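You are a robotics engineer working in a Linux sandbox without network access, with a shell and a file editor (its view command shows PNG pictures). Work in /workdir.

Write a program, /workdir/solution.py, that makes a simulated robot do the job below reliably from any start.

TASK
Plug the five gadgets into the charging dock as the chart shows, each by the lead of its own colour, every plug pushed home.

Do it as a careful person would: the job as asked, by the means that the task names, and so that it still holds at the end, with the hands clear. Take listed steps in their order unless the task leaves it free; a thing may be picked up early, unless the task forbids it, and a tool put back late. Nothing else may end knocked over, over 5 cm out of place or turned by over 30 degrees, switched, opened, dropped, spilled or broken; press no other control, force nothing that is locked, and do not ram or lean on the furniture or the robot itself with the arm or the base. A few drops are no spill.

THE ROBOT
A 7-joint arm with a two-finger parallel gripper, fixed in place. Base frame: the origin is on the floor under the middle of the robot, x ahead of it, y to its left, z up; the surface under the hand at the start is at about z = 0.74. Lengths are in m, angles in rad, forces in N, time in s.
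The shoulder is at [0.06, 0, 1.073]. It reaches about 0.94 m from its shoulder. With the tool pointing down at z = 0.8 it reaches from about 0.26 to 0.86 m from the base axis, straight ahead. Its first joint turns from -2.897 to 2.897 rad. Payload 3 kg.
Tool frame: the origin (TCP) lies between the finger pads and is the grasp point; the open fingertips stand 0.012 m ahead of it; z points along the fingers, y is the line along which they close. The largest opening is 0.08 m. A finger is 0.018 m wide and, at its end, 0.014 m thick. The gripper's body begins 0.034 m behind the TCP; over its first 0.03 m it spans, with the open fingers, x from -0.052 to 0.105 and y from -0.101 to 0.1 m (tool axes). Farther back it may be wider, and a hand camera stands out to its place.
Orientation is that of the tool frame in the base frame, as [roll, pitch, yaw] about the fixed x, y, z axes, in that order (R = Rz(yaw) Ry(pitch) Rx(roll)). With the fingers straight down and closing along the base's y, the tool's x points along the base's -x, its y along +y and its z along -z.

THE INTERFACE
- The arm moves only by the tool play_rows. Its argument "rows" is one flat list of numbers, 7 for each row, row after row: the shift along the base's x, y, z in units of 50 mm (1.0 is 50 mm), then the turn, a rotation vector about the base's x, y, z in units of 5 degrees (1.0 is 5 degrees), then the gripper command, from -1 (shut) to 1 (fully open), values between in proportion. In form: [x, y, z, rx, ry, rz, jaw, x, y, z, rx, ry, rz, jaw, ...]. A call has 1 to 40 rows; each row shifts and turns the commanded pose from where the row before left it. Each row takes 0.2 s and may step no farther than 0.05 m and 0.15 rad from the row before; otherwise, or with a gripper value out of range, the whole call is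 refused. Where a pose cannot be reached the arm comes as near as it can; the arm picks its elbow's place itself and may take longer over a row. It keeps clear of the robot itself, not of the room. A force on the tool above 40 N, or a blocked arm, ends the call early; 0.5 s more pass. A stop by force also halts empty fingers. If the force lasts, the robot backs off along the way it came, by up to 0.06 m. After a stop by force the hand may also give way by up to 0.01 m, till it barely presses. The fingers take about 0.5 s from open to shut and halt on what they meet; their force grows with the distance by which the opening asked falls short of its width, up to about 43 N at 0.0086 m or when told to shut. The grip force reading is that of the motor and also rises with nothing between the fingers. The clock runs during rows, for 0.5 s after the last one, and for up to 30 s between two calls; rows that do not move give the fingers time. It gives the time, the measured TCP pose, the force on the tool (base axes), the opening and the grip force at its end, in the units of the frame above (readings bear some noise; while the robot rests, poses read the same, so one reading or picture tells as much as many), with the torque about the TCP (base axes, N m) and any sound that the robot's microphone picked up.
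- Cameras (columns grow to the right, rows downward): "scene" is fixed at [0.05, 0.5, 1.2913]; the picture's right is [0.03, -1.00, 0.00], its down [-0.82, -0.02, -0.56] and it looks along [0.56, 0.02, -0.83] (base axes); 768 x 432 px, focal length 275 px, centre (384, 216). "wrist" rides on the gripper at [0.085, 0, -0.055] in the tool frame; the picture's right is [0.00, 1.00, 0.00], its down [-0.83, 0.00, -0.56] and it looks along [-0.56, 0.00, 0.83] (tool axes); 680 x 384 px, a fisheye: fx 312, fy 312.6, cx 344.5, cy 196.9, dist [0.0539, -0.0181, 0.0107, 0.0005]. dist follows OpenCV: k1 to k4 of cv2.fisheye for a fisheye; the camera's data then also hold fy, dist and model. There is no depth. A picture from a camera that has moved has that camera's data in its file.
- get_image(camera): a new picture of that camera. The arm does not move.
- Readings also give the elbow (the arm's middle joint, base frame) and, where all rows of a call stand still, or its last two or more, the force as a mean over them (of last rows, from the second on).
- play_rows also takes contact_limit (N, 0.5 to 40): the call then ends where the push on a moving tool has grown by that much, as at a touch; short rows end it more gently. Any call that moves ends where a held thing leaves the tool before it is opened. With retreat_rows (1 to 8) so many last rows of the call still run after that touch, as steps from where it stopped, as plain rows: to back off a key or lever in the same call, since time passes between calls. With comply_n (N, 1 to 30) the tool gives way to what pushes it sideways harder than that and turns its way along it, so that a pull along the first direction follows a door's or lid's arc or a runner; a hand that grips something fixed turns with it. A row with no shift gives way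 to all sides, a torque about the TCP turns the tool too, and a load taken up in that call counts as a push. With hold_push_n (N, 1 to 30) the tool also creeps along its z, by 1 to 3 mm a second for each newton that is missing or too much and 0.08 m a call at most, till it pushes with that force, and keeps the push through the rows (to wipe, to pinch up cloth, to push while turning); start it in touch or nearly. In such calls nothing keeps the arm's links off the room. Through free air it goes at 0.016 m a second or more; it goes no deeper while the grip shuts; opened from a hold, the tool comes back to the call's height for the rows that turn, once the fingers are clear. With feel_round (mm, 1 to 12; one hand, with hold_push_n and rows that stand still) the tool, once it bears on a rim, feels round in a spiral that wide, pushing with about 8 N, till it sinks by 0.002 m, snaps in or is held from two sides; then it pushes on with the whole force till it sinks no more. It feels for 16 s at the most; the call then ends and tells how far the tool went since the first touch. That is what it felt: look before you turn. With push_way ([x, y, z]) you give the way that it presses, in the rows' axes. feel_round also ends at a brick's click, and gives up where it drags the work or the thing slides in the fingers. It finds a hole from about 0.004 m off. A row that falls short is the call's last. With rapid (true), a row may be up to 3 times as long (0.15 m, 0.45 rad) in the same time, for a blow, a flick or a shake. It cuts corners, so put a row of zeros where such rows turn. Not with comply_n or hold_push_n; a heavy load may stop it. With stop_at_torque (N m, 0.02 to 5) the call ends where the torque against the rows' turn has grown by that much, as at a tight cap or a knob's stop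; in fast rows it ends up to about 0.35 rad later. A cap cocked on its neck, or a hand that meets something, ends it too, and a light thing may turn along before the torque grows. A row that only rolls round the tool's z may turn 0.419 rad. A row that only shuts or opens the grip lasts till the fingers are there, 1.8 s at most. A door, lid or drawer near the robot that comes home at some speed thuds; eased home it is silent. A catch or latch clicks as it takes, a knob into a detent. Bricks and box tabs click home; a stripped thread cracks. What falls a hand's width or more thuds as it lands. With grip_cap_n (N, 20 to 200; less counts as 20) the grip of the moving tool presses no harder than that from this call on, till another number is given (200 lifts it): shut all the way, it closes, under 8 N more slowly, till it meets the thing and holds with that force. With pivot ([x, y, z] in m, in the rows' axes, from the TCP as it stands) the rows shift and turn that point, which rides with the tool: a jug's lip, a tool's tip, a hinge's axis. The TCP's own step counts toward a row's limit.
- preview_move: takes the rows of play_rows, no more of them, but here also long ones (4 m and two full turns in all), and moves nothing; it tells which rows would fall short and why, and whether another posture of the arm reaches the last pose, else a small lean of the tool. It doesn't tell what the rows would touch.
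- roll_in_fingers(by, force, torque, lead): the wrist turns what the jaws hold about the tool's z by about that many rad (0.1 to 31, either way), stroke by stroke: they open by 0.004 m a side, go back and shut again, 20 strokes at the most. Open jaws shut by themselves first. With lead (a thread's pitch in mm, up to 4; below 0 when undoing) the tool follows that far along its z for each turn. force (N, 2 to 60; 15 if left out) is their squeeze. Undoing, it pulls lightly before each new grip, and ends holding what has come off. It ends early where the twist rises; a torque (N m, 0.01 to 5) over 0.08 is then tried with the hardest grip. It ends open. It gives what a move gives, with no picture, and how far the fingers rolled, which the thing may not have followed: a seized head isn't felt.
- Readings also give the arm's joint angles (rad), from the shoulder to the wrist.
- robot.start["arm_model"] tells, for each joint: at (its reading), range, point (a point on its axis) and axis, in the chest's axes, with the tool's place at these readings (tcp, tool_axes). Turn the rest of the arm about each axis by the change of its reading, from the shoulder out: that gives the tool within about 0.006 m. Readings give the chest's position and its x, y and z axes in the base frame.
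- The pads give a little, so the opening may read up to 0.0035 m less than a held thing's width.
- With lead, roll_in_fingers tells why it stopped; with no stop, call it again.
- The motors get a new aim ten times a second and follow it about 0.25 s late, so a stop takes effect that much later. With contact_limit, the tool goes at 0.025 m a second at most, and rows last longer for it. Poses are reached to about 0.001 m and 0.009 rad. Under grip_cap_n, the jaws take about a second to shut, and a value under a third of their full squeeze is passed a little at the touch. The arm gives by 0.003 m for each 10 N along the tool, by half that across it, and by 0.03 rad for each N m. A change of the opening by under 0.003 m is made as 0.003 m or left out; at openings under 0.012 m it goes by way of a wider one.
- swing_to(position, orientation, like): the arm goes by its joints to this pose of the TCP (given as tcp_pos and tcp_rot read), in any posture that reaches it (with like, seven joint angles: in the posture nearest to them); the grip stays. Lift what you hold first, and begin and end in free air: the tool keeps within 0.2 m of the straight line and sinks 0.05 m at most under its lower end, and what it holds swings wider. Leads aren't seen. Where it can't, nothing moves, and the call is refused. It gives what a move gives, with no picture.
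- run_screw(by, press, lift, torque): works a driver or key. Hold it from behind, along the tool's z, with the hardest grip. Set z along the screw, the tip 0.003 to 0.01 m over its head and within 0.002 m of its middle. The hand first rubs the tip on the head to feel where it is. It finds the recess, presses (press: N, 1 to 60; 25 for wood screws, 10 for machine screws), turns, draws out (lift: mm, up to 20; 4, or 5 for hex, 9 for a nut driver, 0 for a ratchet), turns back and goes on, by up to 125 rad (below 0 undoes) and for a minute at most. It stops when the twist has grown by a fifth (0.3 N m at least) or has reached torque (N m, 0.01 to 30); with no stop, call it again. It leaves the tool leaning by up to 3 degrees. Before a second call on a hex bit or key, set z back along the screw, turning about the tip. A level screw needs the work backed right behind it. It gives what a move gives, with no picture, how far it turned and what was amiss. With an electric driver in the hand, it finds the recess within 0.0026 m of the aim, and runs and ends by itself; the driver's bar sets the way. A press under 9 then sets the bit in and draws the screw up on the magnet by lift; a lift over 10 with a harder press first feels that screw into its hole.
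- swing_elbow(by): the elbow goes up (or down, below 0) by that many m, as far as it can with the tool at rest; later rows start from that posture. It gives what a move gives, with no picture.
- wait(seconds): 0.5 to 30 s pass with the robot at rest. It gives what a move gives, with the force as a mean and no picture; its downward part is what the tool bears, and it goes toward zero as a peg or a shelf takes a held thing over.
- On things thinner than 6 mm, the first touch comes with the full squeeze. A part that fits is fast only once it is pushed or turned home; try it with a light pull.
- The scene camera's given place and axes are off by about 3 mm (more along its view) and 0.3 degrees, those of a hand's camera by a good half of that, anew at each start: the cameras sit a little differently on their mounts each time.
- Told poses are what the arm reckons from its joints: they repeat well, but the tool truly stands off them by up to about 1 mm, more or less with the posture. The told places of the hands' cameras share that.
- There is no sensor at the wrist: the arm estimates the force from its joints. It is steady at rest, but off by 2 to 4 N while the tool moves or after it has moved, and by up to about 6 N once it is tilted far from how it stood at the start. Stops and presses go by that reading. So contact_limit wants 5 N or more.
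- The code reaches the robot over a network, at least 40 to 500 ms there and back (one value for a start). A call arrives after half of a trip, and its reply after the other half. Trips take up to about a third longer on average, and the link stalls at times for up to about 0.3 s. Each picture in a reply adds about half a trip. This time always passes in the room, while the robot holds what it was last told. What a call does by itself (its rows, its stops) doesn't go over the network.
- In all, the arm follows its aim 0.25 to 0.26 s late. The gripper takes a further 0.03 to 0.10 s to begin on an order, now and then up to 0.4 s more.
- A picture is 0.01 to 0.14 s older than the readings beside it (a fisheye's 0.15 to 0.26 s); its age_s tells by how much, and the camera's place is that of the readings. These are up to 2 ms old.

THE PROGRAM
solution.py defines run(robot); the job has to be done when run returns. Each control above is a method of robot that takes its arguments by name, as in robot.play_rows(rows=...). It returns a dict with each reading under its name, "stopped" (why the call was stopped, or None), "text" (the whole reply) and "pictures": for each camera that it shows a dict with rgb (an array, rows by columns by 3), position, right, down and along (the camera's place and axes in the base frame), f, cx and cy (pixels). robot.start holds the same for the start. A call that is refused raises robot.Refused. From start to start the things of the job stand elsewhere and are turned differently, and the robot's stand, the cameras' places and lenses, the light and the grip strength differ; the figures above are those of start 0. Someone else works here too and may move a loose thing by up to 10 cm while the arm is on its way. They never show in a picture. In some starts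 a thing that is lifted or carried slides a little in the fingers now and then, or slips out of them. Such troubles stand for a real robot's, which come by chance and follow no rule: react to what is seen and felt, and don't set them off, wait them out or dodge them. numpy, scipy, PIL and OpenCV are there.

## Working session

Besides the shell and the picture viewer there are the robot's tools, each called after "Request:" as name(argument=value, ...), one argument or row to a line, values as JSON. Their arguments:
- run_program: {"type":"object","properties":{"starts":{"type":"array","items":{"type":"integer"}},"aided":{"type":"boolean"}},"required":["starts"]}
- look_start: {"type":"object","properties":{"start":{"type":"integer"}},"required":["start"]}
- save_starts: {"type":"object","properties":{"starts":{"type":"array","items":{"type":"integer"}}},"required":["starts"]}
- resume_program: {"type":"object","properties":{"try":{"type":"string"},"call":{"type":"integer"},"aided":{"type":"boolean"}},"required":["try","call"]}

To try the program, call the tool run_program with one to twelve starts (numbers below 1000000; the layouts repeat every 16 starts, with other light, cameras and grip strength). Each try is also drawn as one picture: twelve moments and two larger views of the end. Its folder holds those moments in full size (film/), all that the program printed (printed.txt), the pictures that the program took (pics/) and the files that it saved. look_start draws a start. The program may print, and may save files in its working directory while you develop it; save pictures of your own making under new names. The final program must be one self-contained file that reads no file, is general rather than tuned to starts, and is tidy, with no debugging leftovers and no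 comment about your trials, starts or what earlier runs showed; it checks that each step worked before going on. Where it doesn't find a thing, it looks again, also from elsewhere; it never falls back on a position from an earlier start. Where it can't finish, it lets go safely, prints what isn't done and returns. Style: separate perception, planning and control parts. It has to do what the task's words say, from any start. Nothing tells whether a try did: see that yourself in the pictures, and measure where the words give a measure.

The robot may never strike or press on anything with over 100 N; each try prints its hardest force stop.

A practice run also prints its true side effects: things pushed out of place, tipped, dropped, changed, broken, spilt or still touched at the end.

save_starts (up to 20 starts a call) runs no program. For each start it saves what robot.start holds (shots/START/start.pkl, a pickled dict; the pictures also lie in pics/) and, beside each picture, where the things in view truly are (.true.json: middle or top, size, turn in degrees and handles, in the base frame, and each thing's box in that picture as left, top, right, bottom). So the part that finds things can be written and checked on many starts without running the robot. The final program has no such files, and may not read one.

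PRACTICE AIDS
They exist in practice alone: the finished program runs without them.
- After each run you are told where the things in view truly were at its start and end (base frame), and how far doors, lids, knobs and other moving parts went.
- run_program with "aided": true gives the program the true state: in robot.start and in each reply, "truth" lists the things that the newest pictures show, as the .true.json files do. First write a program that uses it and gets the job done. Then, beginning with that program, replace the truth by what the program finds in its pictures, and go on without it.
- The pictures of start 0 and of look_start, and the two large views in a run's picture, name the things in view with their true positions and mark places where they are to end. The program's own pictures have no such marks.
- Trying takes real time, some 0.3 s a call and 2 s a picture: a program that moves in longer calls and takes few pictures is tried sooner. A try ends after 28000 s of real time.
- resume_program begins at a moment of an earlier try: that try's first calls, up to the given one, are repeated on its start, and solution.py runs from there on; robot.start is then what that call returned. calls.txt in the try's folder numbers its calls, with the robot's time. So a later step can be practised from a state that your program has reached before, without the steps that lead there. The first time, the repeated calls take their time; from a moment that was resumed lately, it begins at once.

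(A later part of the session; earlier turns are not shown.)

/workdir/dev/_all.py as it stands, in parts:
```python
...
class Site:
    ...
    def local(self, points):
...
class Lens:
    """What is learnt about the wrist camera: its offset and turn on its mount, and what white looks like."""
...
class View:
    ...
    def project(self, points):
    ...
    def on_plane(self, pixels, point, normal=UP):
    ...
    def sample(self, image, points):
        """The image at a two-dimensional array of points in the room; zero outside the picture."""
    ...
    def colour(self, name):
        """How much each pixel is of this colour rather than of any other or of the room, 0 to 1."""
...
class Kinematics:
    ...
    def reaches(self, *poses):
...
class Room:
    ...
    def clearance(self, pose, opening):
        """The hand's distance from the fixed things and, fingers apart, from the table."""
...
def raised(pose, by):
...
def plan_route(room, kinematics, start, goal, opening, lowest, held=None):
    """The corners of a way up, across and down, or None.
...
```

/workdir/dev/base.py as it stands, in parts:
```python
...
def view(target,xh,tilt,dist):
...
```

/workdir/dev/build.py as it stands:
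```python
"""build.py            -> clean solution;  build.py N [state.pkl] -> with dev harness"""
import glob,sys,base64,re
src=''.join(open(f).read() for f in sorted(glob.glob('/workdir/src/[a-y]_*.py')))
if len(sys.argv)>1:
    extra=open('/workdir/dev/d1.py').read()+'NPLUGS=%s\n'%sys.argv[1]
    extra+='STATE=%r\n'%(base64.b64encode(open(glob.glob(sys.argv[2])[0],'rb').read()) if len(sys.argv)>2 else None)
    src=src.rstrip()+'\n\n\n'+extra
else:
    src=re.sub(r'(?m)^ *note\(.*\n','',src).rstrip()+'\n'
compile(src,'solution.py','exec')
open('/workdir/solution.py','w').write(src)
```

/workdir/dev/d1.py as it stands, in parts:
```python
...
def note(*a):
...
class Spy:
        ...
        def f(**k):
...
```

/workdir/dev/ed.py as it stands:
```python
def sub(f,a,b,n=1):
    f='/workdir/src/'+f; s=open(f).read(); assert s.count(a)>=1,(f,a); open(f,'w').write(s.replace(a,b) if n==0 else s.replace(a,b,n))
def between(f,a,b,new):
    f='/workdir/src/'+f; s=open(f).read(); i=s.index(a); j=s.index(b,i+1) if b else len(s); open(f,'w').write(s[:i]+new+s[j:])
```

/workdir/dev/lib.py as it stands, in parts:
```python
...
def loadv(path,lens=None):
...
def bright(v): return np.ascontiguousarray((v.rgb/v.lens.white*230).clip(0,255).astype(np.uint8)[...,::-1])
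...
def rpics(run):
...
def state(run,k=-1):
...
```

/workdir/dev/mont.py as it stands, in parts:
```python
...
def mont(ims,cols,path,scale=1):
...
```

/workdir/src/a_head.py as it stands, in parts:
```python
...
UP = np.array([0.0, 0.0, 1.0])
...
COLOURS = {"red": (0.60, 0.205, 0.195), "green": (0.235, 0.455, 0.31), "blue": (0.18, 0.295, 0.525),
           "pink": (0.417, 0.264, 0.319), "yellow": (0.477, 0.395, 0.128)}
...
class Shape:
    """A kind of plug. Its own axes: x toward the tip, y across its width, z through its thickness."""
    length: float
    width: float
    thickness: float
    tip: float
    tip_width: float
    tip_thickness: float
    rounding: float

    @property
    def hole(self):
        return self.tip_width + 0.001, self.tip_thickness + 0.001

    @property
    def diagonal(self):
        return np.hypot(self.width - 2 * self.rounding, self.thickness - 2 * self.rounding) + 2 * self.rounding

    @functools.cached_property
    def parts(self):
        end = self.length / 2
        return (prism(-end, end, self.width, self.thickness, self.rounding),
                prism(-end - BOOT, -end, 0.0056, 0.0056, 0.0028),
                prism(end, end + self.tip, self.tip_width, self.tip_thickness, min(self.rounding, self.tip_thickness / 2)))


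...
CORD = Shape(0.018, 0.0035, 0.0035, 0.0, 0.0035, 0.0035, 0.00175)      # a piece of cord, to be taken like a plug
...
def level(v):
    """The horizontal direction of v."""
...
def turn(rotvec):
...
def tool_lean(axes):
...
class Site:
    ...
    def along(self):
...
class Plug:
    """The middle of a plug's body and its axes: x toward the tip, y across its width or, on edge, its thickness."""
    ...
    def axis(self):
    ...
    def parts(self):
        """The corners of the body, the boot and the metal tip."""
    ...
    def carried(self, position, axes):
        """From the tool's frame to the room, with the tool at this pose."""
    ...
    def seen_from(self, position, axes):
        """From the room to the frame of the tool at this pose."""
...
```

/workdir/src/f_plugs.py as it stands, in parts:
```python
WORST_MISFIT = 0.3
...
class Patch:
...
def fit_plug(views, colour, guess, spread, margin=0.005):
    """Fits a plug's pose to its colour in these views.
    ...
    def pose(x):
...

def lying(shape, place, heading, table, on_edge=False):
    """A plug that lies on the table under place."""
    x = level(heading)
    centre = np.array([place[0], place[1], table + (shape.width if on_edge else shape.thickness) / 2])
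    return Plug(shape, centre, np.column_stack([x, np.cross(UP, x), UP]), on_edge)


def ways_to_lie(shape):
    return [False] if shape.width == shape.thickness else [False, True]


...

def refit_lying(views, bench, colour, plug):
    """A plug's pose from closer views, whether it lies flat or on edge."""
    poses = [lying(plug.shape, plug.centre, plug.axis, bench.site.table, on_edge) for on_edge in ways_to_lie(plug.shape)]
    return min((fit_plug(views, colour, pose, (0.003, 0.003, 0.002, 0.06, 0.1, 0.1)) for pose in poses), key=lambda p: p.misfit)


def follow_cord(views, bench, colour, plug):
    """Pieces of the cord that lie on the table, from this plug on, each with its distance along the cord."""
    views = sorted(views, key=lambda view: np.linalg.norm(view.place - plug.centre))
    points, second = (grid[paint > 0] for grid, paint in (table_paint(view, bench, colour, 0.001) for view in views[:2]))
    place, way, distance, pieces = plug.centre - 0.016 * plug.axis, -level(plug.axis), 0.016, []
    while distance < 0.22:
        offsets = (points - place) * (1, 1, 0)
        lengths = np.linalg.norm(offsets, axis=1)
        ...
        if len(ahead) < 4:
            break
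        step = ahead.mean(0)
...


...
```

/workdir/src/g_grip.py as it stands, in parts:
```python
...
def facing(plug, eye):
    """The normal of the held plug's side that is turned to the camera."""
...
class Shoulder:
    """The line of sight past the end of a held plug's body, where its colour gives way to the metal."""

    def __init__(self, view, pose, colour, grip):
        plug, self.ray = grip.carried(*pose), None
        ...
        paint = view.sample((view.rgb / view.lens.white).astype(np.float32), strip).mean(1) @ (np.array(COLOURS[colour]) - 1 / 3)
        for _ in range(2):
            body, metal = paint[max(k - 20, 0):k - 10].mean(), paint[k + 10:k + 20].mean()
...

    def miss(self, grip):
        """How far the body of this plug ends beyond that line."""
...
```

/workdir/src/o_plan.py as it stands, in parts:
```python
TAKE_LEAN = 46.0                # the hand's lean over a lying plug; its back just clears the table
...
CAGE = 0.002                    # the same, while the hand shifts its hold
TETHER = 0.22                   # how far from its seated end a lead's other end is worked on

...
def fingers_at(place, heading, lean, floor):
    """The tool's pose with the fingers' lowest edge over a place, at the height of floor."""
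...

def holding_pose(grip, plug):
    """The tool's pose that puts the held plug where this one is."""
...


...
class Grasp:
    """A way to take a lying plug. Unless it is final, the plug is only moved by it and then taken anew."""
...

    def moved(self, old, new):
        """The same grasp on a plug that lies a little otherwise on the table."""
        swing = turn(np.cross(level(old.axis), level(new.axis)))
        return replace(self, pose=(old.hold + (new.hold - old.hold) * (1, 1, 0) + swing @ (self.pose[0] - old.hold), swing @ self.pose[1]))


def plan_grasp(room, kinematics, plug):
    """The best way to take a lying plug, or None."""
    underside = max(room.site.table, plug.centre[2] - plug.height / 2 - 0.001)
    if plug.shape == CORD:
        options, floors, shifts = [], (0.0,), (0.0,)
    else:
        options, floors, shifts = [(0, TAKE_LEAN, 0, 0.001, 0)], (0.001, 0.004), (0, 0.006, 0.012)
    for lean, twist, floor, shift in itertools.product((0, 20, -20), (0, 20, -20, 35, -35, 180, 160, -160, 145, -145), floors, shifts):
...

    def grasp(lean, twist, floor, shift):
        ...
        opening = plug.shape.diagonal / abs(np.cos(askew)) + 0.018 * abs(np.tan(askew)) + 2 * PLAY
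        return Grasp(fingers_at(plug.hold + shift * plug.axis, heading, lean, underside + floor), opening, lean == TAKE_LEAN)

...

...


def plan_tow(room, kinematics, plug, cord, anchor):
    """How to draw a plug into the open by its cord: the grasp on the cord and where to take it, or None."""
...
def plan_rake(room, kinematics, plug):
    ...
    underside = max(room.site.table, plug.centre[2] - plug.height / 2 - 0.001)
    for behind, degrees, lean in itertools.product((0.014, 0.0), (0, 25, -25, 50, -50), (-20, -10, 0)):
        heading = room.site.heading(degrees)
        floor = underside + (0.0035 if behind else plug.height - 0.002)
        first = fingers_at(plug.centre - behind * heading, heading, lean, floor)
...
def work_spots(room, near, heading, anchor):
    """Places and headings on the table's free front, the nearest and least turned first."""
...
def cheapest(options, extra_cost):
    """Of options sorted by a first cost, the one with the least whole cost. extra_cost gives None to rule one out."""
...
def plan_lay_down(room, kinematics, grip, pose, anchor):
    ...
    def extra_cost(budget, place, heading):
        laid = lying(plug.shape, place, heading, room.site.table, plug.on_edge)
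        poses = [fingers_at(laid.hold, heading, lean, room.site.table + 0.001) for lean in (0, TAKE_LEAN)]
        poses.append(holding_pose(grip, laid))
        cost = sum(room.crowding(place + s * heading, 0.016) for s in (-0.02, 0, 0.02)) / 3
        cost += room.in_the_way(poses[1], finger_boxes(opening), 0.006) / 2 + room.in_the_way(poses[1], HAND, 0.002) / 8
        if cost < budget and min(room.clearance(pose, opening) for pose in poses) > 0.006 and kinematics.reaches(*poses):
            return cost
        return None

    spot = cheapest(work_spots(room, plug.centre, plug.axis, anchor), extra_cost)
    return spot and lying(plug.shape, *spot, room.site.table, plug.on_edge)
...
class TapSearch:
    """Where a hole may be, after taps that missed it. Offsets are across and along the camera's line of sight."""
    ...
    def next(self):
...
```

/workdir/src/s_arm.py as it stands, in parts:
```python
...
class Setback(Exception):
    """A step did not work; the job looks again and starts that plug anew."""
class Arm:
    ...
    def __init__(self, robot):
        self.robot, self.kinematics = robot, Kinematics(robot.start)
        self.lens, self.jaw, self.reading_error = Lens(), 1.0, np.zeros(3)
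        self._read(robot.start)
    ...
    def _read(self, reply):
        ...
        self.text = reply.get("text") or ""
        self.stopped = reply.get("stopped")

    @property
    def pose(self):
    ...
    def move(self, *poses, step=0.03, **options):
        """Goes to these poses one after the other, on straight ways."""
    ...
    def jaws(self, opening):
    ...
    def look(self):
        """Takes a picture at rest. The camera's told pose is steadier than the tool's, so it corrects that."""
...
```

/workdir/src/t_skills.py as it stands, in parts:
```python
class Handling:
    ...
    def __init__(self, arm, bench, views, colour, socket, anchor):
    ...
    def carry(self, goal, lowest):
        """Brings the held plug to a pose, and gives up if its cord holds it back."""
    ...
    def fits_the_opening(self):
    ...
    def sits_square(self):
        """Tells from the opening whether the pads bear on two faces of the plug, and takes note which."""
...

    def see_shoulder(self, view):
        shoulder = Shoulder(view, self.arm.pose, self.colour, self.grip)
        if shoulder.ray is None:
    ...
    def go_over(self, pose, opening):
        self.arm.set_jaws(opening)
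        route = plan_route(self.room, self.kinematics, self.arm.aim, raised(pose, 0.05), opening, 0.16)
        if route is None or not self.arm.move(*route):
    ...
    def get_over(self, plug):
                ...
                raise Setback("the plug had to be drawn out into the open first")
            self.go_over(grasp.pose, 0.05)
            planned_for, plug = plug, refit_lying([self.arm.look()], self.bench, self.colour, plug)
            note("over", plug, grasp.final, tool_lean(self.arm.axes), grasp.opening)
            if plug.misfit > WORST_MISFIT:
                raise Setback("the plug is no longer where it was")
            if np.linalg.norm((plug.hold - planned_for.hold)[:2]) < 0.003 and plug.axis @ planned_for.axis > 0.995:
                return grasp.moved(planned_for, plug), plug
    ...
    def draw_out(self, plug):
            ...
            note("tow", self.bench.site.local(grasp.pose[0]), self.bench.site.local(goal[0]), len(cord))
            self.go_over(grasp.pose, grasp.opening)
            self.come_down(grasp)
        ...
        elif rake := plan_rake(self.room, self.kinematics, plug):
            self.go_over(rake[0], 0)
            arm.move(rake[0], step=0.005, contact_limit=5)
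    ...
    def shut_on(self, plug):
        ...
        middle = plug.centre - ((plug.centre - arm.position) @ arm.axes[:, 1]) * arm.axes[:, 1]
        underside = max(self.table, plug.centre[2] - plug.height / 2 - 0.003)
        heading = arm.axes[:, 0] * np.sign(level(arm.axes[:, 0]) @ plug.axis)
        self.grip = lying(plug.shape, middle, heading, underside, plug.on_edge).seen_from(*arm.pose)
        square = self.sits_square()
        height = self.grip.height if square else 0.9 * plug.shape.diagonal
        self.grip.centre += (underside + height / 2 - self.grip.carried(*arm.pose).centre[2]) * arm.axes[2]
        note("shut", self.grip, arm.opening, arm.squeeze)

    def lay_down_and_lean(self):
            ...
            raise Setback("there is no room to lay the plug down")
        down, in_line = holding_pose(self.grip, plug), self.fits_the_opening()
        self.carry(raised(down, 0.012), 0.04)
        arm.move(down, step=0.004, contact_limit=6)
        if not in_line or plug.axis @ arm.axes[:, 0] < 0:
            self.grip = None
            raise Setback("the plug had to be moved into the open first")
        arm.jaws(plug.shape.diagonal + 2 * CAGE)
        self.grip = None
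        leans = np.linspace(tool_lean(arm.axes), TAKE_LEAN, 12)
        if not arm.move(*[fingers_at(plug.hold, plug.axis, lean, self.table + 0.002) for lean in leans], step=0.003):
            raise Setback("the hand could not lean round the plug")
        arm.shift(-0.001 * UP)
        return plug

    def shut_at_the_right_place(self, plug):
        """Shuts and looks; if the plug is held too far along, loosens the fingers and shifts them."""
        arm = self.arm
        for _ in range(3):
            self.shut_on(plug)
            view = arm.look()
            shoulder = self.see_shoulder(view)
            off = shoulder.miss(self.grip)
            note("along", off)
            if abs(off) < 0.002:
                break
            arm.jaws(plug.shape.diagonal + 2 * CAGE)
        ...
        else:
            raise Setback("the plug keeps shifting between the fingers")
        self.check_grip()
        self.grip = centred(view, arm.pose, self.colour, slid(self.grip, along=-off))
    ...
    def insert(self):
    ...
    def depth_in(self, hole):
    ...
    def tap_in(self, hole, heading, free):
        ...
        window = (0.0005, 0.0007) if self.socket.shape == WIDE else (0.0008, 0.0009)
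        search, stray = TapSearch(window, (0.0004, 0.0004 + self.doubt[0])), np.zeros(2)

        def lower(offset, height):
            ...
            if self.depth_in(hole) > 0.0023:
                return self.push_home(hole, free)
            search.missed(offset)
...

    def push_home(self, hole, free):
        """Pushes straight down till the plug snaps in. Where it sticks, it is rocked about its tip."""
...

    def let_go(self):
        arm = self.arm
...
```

```bash
cd /workdir; for r in 034 035 036 037 038; do echo == $r; grep -B3 SETBACK runs/$r*/log.txt | cut -c1-170; done
```

```text
== 034
[352 t568] next pink s [-148.9   13.9    4.1] hd-143 p0 m0.11
[352 t568] tow [-66.1 -68.8  12. ] [ 120. -170.   16.] 22
[356 t584] cord 1.4mm
[357 t595] SETBACK the plug had to be drawn out into the open first
--
[417 t694] over W [-211.9  -12.1    1.8] hd75 p1 m0.04 False -0.38 41.8mm
[420 t699] shut W a=90.3 yaw=0.0 hold[-4.5  0.   8.9] tip[29.2  0.   8.8] m0.00 15.1mm 43.20
[426 t714] shut WE a=44.3 yaw=-0.1 hold[-3.3  0.   9.7] tip[20.3 -0.1 33.8] m0.00 0.7mm 42.60
[428 t714] SETBACK the plug is not seen in the fingers
--
[445 t745] shut W a=43.9 yaw=-0.2 hold[-5.9  0.   8.3] tip[17.5 -0.1 32.7] m0.00 14.9mm 42.80
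[447 t746] along -0.5mm
[447 t746] grip W a=43.9 yaw=-0.2 hold[-5.6  0.7  8.7] tip[17.8  0.6 33. ] m0.00
[447 t746] SETBACK the hand has no room at the socket
--
[467 t782] shut W a=43.8 yaw=0.2 hold[-7.2 -0.  10.5] tip[16.2  0.1 34.8] m0.00 14.9mm 42.80
[469 t782] along -0.5mm
[469 t782] grip W a=43.8 yaw=0.2 hold[-6.9  0.6 10.8] tip[16.5  0.7 35.1] m0.00
[469 t782] SETBACK the hand has no room at the socket
== 035
[447 t747 p4] shut W a=44.0 yaw=-0.1 hold[-6.4  0.  10. ] tip[17.  -0.  34.3] m0.00 14.9mm 43.60
[449 t748 p5] along -0.8mm
[449 t748 p5] grip W a=44.0 yaw=-0.1 hold[-5.9  0.7 10.6] tip[17.6  0.7 34.9] m0.00
[449 t748 p5] SETBACK the hand has no room at the socket
--
[483 t810 p11] stroked [-0.5 -0.4 11.3]
[485 t813 p11] stroked [-2.2  0.9 12.3]
[491 t820 p12] pivoted W a=25.2 yaw=-0.1 hold[-6.9  0.5  9.3] tip[ 7.5  0.5 39.8] m0.00 14.9mm [-0.2 -0.6 -1.4  0.5]
[491 t820 p12] SETBACK the hand has no room at the socket
--
[511 t852 p17] shut W a=43.9 yaw=0.0 hold[-5.9 -0.  10.9] tip[17.5  0.  35.3] m0.00 14.9mm 42.60
[513 t853 p18] along -0.2mm
[513 t853 p18] grip W a=43.9 yaw=0.0 hold[-5.8  0.7 11.1] tip[17.6  0.7 35.4] m0.00
[513 t853 p18] SETBACK the hand has no room at the socket
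--
[533 t889 p23] shut W a=43.9 yaw=-0.0 hold[-7.   0.  11.5] tip[16.4 -0.  35.8] m0.00 14.9mm 42.80
[535 t890 p24] along -0.6mm
[535 t890 p24] grip W a=43.9 yaw=-0.0 hold[-6.6  0.7 11.9] tip[16.8  0.7 36.2] m0.00
[535 t890 p24] SETBACK the hand has no room at the socket
--
[555 t927 p29] shut W a=43.8 yaw=-0.1 hold[-5.4  0.  10.1] tip[18.  -0.1 34.5] m0.00 14.9mm 42.90
[557 t927 p30] along -0.6mm
[557 t927 p30] grip W a=43.8 yaw=-0.1 hold[-5.   0.7 10.6] tip[18.4  0.6 34.9] m0.00
[557 t927 p30] SETBACK the hand has no room at the socket
--
[577 t964 p35] shut W a=43.9 yaw=0.1 hold[-7.  -0.  11.1] tip[16.4  0.1 35.4] m0.00 14.9mm 43.10
[579 t965 p36] along -0.8mm
[579 t965 p36] grip W a=43.9 yaw=0.1 hold[-6.4  0.7 11.7] tip[17.   0.8 36. ] m0.00
[579 t965 p36] SETBACK the hand has no room at the socket
--
[599 t1001 p41] shut W a=44.2 yaw=-0.3 hold[-6.5  0.  11.3] tip[17.  -0.1 35.4] m0.00 14.9mm 43.20
[601 t1001 p42] along -0.7mm
[601 t1001 p42] grip W a=44.2 yaw=-0.3 hold[-6.   0.7 11.8] tip[17.5  0.6 36. ] m0.00
[601 t1001 p42] SETBACK the hand has no room at the socket
--
[621 t1040 p48] over r [-198.9   25.9    4.9] hd105 p-1 m0.09 True 46.01 18.0mm
[621 t1040 p48] tow [-0.2  0.   0. ] [-0.2 -0.2  0. ] 20
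[622 t1046 p48] SHORT ['out of reach, approached as far as the arm can: row 10 (row 10: the arm is stretched; short by 0.002 m and 0.105 rad)'] [1.325, 1.25, 0.005, 0.518
[622 t1046 p48] SETBACK the hand did not get over the plug
== 036
[454 t758 p5] stroked [-2.2  0.8  9.6]
[456 t760 p5] stroked [-0.8  0.7 11. ]
[458 t763 p5] stroked [-1.2 -1.8 11.4]
[464 t770 p6] SETBACK the plug is not seen in the fingers
--
[576 t935 p17] over sE [ 46.7 -79.4   6. ] hd-60 p-4 m0.08 False -2.8mm 37.1mm
[579 t940 p17] shut sE a=89.9 yaw=-0.0 hold[-5.5  0.   7.2] tip[22.2  0.   7.3] m0.00 7.0mm 43.00
[585 t956 p17] shut sE a=44.0 yaw=-0.2 hold[-4.9  0.   9.3] tip[14.3 -0.1 29.3] m0.00 6.7mm 42.50
[587 t957 p18] SETBACK the plug is not seen in the fingers
--
[607 t988 p24] over sE [  48.6 -108.9    6.1] hd-21 p-7 m0.07 False -2.1mm 21.5mm
[610 t994 p24] shut sE a=90.0 yaw=-0.0 hold[0.1 0.  7.7] tip[27.9  0.   7.7] m0.00 7.2mm 42.60
[616 t1007 p24] shut sE a=43.9 yaw=-0.0 hold[-5.3  0.   9.3] tip[14.  -0.  29.3] m0.00 7.0mm 43.10
[618 t1008 p25] SETBACK the plug is not seen in the fingers
--
[638 t1038 p31] over sE [  47.8 -110.     5.8] hd-21 p-7 m0.06 False -0.18 21.5mm
[641 t1043 p31] shut sE a=90.2 yaw=0.0 hold[-0.2  0.   7.6] tip[27.5  0.   7.5] m0.00 7.2mm 43.30
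[647 t1058 p31] shut sE a=44.2 yaw=0.0 hold[-6.  -0.   9.3] tip[13.4  0.  29.2] m0.00 6.7mm 42.90
[649 t1059 p32] SETBACK the plug is not seen in the fingers
--
[745 t1197 p40] push 11.7mm 26.90 False [  1.3   1.5 -10.2] [ 0.5  1.9 30.9]
[746 t1198 p40] push 11.7mm 30.00 False [  1.3   1.5 -10.2] [ 1.6  1.4 34. ]
[756 t1210 p42] next red r [-204.    36.5    5. ] hd-132 p0 m0.03
[756 t1210 p42] SETBACK the hand has no room round the plug
== 037
== 038
```

```bash
cd /workdir/dev; python3 last.py 036 3 6 17 18 24 25 32
```

```text
(no output)
```

View /workdir/dev/a.png

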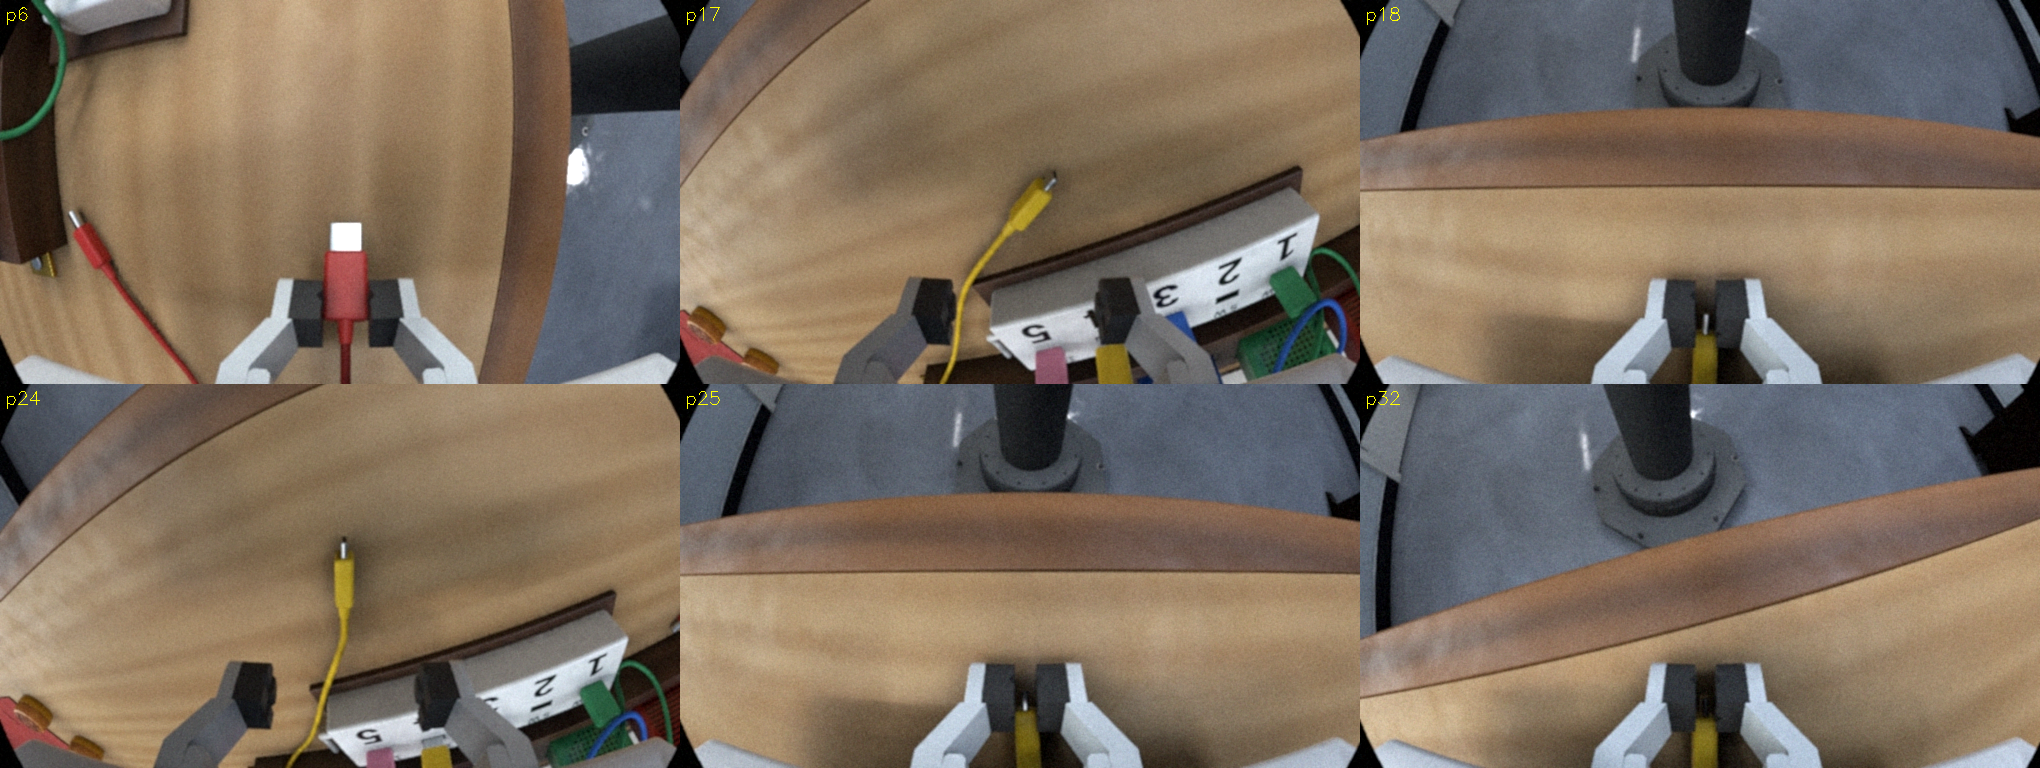

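```bash
cd /workdir/dev; cat > /tmp/ed1.py <<'E'
import sys; sys.path.insert(0,'/workdir/dev')
from ed import *
sub('a_head.py','''    @property
    def bottom(self):
        return self.parts()[2][:, 2].min()
''','''    @property
    def bottom(self):
        """The height of its lowest corner."""
        return np.vstack(self.parts())[:, 2].min()

    @property
    def pitch(self):
        return np.arcsin(self.axis[2])
''')
between('f_plugs.py','def lying(','def ways_to_lie','''def lying(shape, place, heading, floor, on_edge=False, pitch=0.0):
    """A plug that lies under place, on something at the height of floor. With a pitch, one of its ends is up."""
    x, centre = level(heading), np.array([place[0], place[1], 0.0])
    plug = Plug(shape, centre, np.column_stack([x, np.cross(UP, x), UP]) @ turn([0, -pitch, 0]), on_edge)
    return replace(plug, centre=centre + (floor - plug.bottom) * UP)


''')
between('f_plugs.py','def refit_lying(','def follow_cord','''def refit_lying(views, bench, colour, plug, shifts=(0.0,)):
    """A plug's pose from closer views. It may lie on edge, be held up by its cord, or have shifted along itself."""
    table = bench.site.table
    poses = [lying(plug.shape, plug.centre + shift * plug.axis, plug.axis, table, on_edge)
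             for shift in shifts for on_edge in ways_to_lie(plug.shape)]
    fit = min((fit_plug(views, colour, pose, (0.004, 0.003, 0.005, 0.1, 0.3, 0.1)) for pose in poses), key=lambda p: p.misfit)
    floor = fit.bottom if len(views) > 1 and fit.bottom > table + 0.002 else table
    pitch = fit.pitch if abs(fit.pitch) > np.radians(5) else 0.0
    settled = lying(plug.shape, fit.centre, fit.axis, floor, fit.on_edge, pitch)
    if len(views) == 1:
        place = views[0].on_plane(views[0].project(fit.centre), settled.centre)
        settled = replace(settled, centre=place)
    return replace(settled, misfit=fit.misfit)


''')
between('g_grip.py','    def __init__(self, view, pose, colour, grip):','        for _ in range(2):','''    def __init__(self, view, pose, colour, grip, reach):
        plug, self.ray = grip.carried(*pose), None
        steps = np.arange(-reach - 0.003, reach + 0.003, 0.0001)
        line = plug.centre + (plug.shape.length / 2 + steps[:, None]) * plug.axis + plug.height / 2 * facing(plug, view.place)
        strip = line[:, None] + np.linspace(-0.001, 0.001, 7)[:, None] * plug.axes[:, 1]
        shades, tint = view.sample((view.rgb / view.lens.white).astype(np.float32), strip).mean(1), np.array(COLOURS[colour]) - 1 / 3
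        paint, coloured = shades @ tint, view.sample(view.colour(colour), strip).mean(1)
        saturation = np.clip(paint / (shades.sum(1) + 0.05) / (tint @ tint), 0, 1)
        on_the_body = np.convolve(coloured > 0.5, np.ones(120))[:len(steps)] > 15
        drop = (on_the_body * np.convolve(coloured + saturation, np.r_[-np.ones(30), np.ones(30)] / 60, "same"))[30:-30]
        if drop.max() < 0.3:
            return
        k = 30 + int(drop.argmax())
''')
# planning
sub('o_plan.py','''    underside = max(room.site.table, plug.centre[2] - plug.height / 2 - 0.001)
    if plug.shape == CORD:
        options, floors, shifts = [], (0.0,), (0.0,)
    else:
        options, floors, shifts = [(0, TAKE_LEAN, 0, 0.001, 0)], (0.001, 0.004), (0, 0.006, 0.012)''','''    if plug.shape == CORD:
        options, floors, shifts = [], (0.0,), (0.0,)
    else:
        options, floors, shifts = [(0, TAKE_LEAN, 0, 0.0, 0)], (0.0, 0.003), (0, 0.006, 0.012)''')
sub('o_plan.py','''        return Grasp(fingers_at(plug.hold + shift * plug.axis, heading, lean, underside + floor), opening, lean == TAKE_LEAN)''',
'''        return Grasp(fingers_round(plug, heading, lean, shift, floor), opening, lean == TAKE_LEAN)''')
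sub('o_plan.py','''def holding_pose(''','''def fingers_round(plug, heading, lean, shift=0.0, lift=0.0):
    """The tool's pose with the fingers reaching to a lying plug's underside, at its hold or farther along."""
    place = plug.hold + shift * plug.axis
    return fingers_at(place, heading, lean, max(plug.bottom, place[2] - plug.height / 2) + 0.0003 + lift)


def holding_pose(''')
between('o_plan.py','    def moved(self, old, new):','def plan_grasp','''    def moved(self, old, new):
        """The same grasp on a plug that lies a little otherwise."""
        swing = turn(np.cross(level(old.axis), level(new.axis)))
        rise = (old.height - new.height) / 2 * UP
        return replace(self, pose=(new.hold + rise + swing @ (self.pose[0] - old.hold), swing @ self.pose[1]))


''')
sub('o_plan.py','''def plan_tow(''','''def plan_second_look(room, kinematics, plug, pose):
    """A pose near this one over a plug, with the hand leaning otherwise, so that the two views tell its height. Or None."""
    own = tool_lean(pose[1])
    for lean in sorted((0, 10, 20, 35, TAKE_LEAN), key=lambda lean: -abs(lean - own)):
        other = raised(fingers_round(plug, pose[1][:, 0], lean), HOVER)
        if abs(lean - own) > 19 and min(room.clearance(p, 0.05) for p in kinematics.line(pose, other)) > 0.004 and kinematics.reaches(other):
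            return other
    return None


def plan_tow(''')
sub('o_plan.py','''TETHER = ''','''HOVER = 0.05                    # how far over a plug the hand stops to look
TETHER = ''')
sub('o_plan.py','''        poses = [fingers_at(laid.hold, heading, lean, room.site.table + 0.001) for lean in (0, TAKE_LEAN)]
''','''        poses = [fingers_round(laid, heading, lean) for lean in (0, TAKE_LEAN)]
''')
sub('o_plan.py','''        if cost < budget and min(room.clearance(pose, opening) for pose in poses) > 0.006 and kinematics.reaches(*poses):
            return cost
        return None

    spot = cheapest(work_spots(room, plug.centre''','''        if cost < budget and min(room.clearance(pose, opening) for pose in poses) > 0.006 and kinematics.reaches(*poses):
            return cost + 2.5 * (room.clearance(fingers_round(laid, heading, TAKE_LEAN, -0.03), opening) < 0.004)
        return None

    spot = cheapest(work_spots(room, plug.centre''')
sub('o_plan.py','''    underside = max(room.site.table, plug.centre[2] - plug.height / 2 - 0.001)
    for behind''','''    for behind''')
sub('o_plan.py','floor = underside + (0.0035','floor = plug.bottom + (0.0035')
# arm
sub('s_arm.py','self.lens, self.jaw, self.reading_error = Lens(), 1.0, np.zeros(3)','self.lens, self.jaw, self.reading_error, self.snaps = Lens(), 1.0, np.zeros(3), 0')
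sub('s_arm.py','''        self.stopped = reply.get("stopped")
''','''        self.stopped = reply.get("stopped")
        self.snaps += "snap" in self.text
''')
# skills
sub('t_skills.py','''    def see_shoulder(self, view):
        shoulder = Shoulder(view, self.arm.pose, self.colour, self.grip)''','''    def see_shoulder(self, view, reach=0.011):
        shoulder = Shoulder(view, self.arm.pose, self.colour, self.grip, reach)''')
sub('t_skills.py','''route = plan_route(self.room, self.kinematics, self.arm.aim, raised(pose, 0.05), opening, 0.16)''','''route = plan_route(self.room, self.kinematics, self.arm.aim, pose, opening, 0.16)''')
between('t_skills.py','            self.go_over(grasp.pose, 0.05)','            note("over"','''            over = raised(grasp.pose, HOVER)
            first = plan_second_look(self.room, self.kinematics, plug, over)
            self.go_over(first or over, 0.05)
            views = [self.arm.look()]
            if first:
                self.arm.move(over)
                views.append(self.arm.look())
            planned_for, plug = plug, refit_lying(views, self.bench, self.colour, plug)
''')
sub('t_skills.py','''if np.linalg.norm((plug.hold - planned_for.hold)[:2]) < 0.003 and plug.axis @ planned_for.axis > 0.995:''',
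'''if np.linalg.norm((plug.hold - planned_for.hold)[:2]) < 0.004 and level(plug.axis) @ level(planned_for.axis) > 0.995:''')
sub('t_skills.py','self.go_over(grasp.pose, grasp.opening)','self.go_over(raised(grasp.pose, HOVER), grasp.opening)')
sub('t_skills.py','self.go_over(rake[0], 0)','self.go_over(raised(rake[0], HOVER), 0)')
between('t_skills.py','        underside = max(self.table, plug.centre[2]','        note("shut"','''        heading = arm.axes[:, 0] * np.sign(level(arm.axes[:, 0]) @ plug.axis)
        self.grip = lying(plug.shape, middle, heading, plug.bottom, plug.on_edge, plug.pitch).seen_from(*arm.pose)
        height = self.grip.height if self.sits_square() else 0.9 * plug.shape.diagonal
        self.grip.centre += (height - plug.height) / 2 * arm.axes[2]
''')
sub('t_skills.py','''        height = self.grip.height if self.sits_square() else 0.9 * plug.shape.diagonal
''','''        square = self.sits_square()
        height = self.grip.height if square else 0.9 * plug.shape.diagonal
''')
between('t_skills.py','        down, in_line = holding_pose','    def shut_at_the_right_place','''        down, in_line = holding_pose(self.grip, plug), self.fits_the_opening()
        self.carry(raised(down, 0.012), 0.04)
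        arm.move(down, step=0.004, contact_limit=6)
        self.grip = None
        if not in_line or plug.axis @ arm.axes[:, 0] < 0:
            raise Setback("the plug had to be moved into the open first")
        arm.jaws(plug.shape.diagonal + 2 * CAGE)
        self.lean_round(plug, 10)
        seen = refit_lying([arm.look()], self.bench, self.colour, plug, (0, -0.012, -0.024, 0.012, 0.024))
        note("cage", plug, seen)
        if seen.misfit < WORST_MISFIT:
            place = plug.centre + ((seen.centre - plug.centre) @ plug.axis) * plug.axis
            plug = lying(plug.shape, place, plug.axis, self.table, seen.on_edge, seen.pitch)
        self.lean_round(plug, TAKE_LEAN)
        arm.move(fingers_round(plug, plug.axis, TAKE_LEAN), step=0.003)
        return plug

    def lean_round(self, plug, lean):
        """Leans the hand with the fingers staying either side of a lying plug."""
        arm = self.arm
        poses = [fingers_round(plug, plug.axis, angle, lift=0.0015) for angle in np.linspace(tool_lean(arm.axes), lean, 10)]
        if self.room.clearance(poses[-1], arm.opening) < 0.002 or not arm.move(*poses, step=0.004):
            raise Setback("the hand could not lean round the plug")

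''')
between('t_skills.py','            shoulder = self.see_shoulder(view)\n            off','        else:\n            raise Setback("the plug keeps','''            off = self.see_shoulder(view, 0.032).miss(self.grip)
            note("along", off)
            if abs(off) < 0.002:
                break
            arm.jaws(plug.shape.diagonal + 2 * CAGE)
            self.grip, plug = None, replace(plug, centre=plug.centre - off * level(plug.axis))
            goal = (arm.aim[0] - off * level(plug.axis), arm.aim[1])
            if self.room.clearance(goal, arm.opening) < 0.002:
                raise Setback("the plug has slid out of reach")
            arm.move(goal, step=0.004)
''')
sub('t_skills.py','''        search, stray = TapSearch(window, (0.0004, 0.0004 + self.doubt[0])), np.zeros(2)
''','''        search, stray, snaps = TapSearch(window, (0.0004, 0.0004 + self.doubt[0])), np.zeros(2), arm.snaps
''')
sub('t_skills.py','return self.push_home(hole, free)','return self.push_home(hole, free, snaps)')
between('t_skills.py','    def push_home(','    def let_go','''    def push_home(self, hole, free, snaps):
        """Pushes straight down till the plug snaps in. Where it sticks, it is rocked about its tip, first the way it gave."""
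        arm, column = self.arm, self.arm.position
        rocks, side, last = iter((5, -10, 14, -18, 9)), None, 0.0
        for _ in range(40):
            depth, push = self.depth_in(hole), arm.force[2] - free
            note("push", depth, push, arm.snaps > snaps, arm.position - column, arm.force)
            if (arm.snaps > snaps and push > 15) or (push > 29 and depth > self.grip.shape.tip - 0.001):
                note("home", depth, push, arm.snaps > snaps)
                return
            if push > 29 or (push > 17 and depth < last + 0.0003 and depth < self.grip.shape.tip - 0.004):
                note("JAM", depth, push, (arm.position - column) @ arm.axes[:, :2])
                if (angle := next(rocks, None)) is None:
                    break
                side = side or np.copysign(1, (column - arm.position) @ level(arm.axes[:, 0]))
                swing, tip = turn(np.radians(side * angle) * arm.axes[:, 1]), self.grip.carried(*arm.pose).tip
                arm.move((tip + swing @ (arm.position - tip) - 0.004 * UP, swing @ arm.aim[1]), step=0.001)
                column = arm.position
            else:
                arm.shift(0.5 * (column - arm.position) * (1, 1, 0) - np.clip((33 - push) / 4000, 0.0015, 0.004) * UP, step=0.002)
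            last = depth
        raise Setback("the plug would not go home")

''')
E
python3 /tmp/ed1.py; grep -n "bottom" ../src/*.py | cut -c1-150; grep -h "snap" ../runs/03[4-7]*/calls.txt | head -3 | cut -c1-300; grep -rn -i "snap" ../shots/0/ -l | head
```

```text
../src/a_head.py:192:    def bottom(self):
../src/f_plugs.py:69:    return replace(plug, centre=centre + (floor - plug.bottom) * UP)
../src/f_plugs.py:116:    floor = fit.bottom if len(views) > 1 and fit.bottom > table + 0.002 else table
../src/g_grip.py:68:        return np.r_[x, shoulder.miss(held) / 0.00015, (held.carried(*touched).bottom - hole[2]) / 0.00015, seen]
../src/o_plan.py:26:    return fingers_at(place, heading, lean, max(plug.bottom, place[2] - plug.height / 2) + 0.0003 + lift)
../src/o_plan.py:120:        floor = plug.bottom + (0.0035 if behind else plug.height - 0.002)
../src/t_skills.py:147:        self.grip = lying(plug.shape, middle, heading, plug.bottom, plug.on_edge, plug.pitch).seen_from(*arm.pose)
../src/t_skills.py:232:        note("touch", propped.bottom - self.table)
../src/t_skills.py:261:            return (shoulder.miss(grip) / 0.00015, (first.bottom - second.bottom) / 0.0004, (second.bottom - self.table) / 0.00
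../src/t_skills.py:302:        return hole[2] - self.grip.carried(*self.arm.pose).bottom
```

```bash
cd /workdir/dev; cat > t26.py <<'E'
from lib import *
ims=[]
for run in ('034','036','037'):
    st,b,lens,kin=state(run); f=rpics(run); print(run,len(f),len(b.seated))
    for p in f[-3:]:
        v=loadv(p,lens); print(p[-16:],b.site.local(v.place))
    ims+=[bright(loadv(p,lens)) for p in f[-2:]]
mont(ims,2,'a.png')
E
python3 t26.py
```

```text
034 32 6
cs/517_scene.png [-0.2987 -0.3002  0.5529]
cs/526_wrist.png [-0.1498 -0.1359  0.332 ]
cs/529_wrist.png [ 0.1502 -0.1358  0.3321]
036 45 8
cs/813_wrist.png [ 0.1482 -0.1355  0.3332]
cs/814_wrist.png [ 0.1482 -0.1355  0.3332]
cs/815_scene.png [-0.2987 -0.3002  0.5529]
037 9 7
cs/556_wrist.png [-0.1927 -0.1562  0.1301]
cs/560_wrist.png [-0.0329 -0.107   0.146 ]
cs/574_wrist.png [-0.0337 -0.1055  0.0943]
```

View /workdir/dev/a.png

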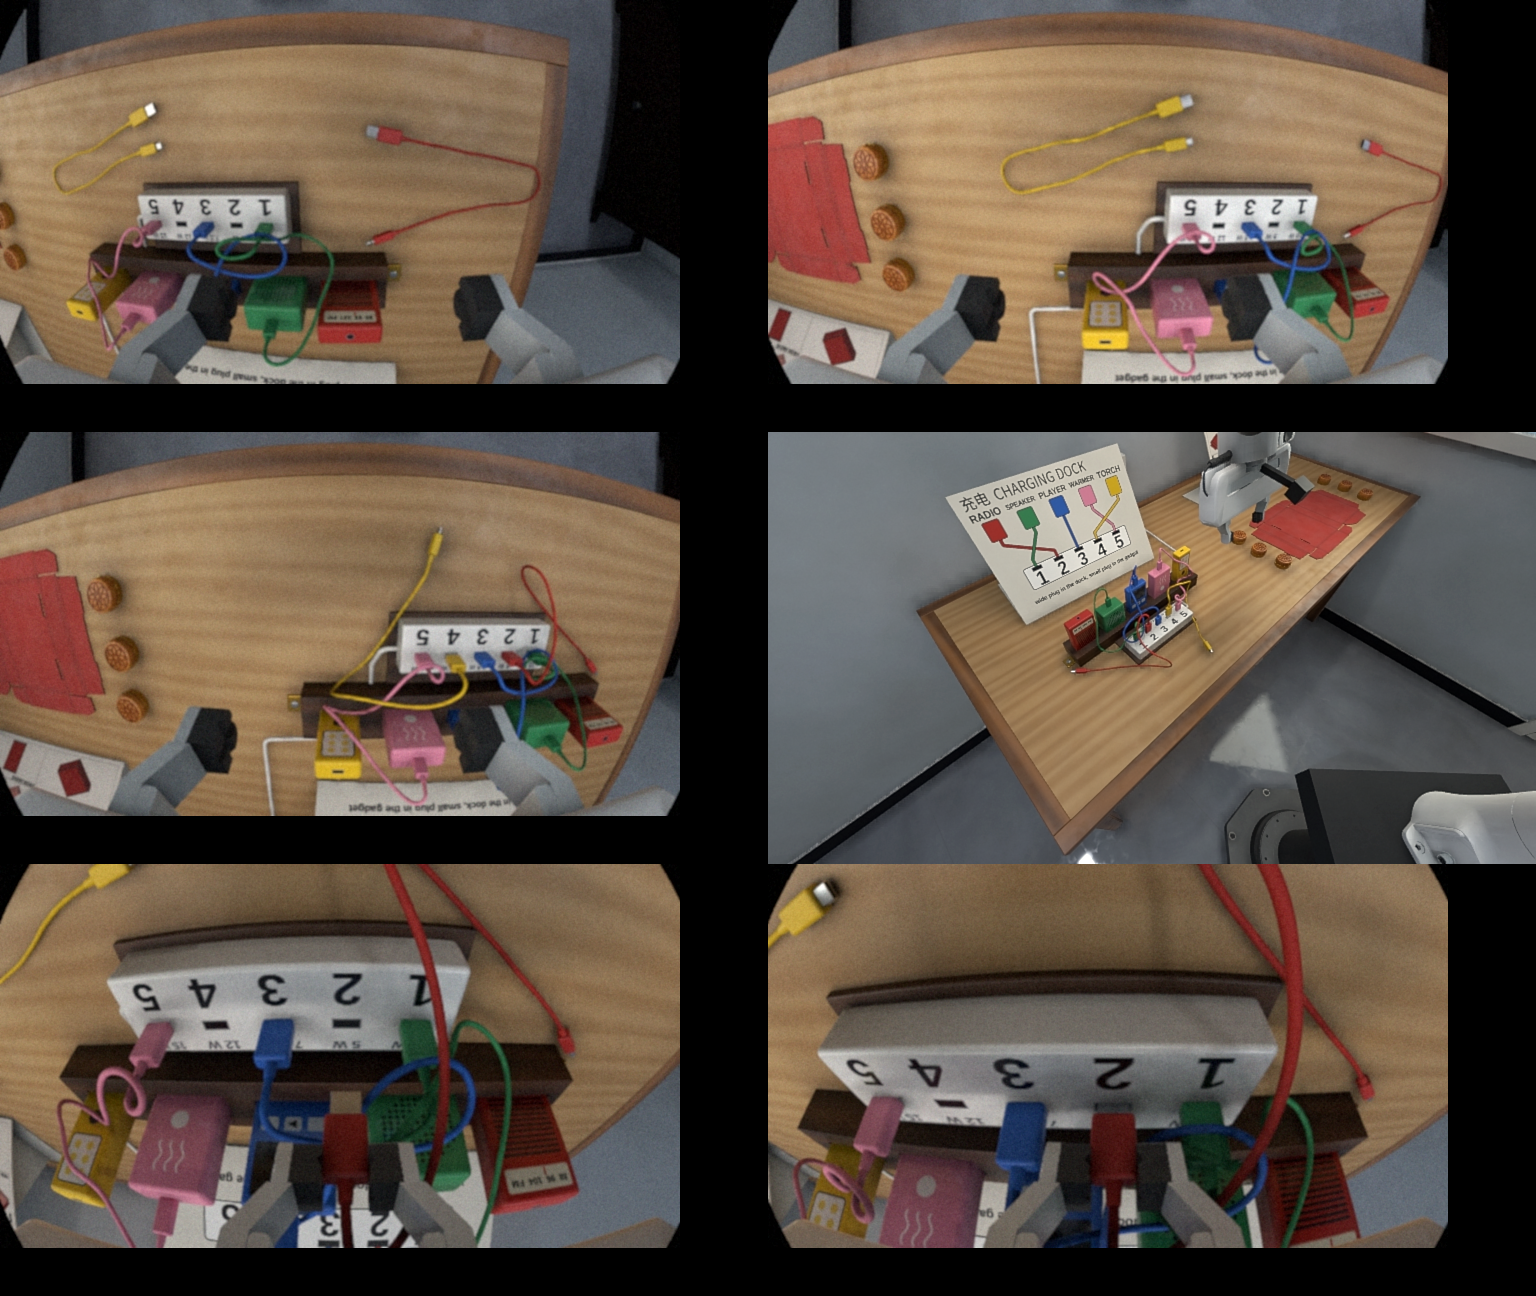

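```bash
cd /workdir/dev; python3 build.py 30
```

```text
(no output)
```

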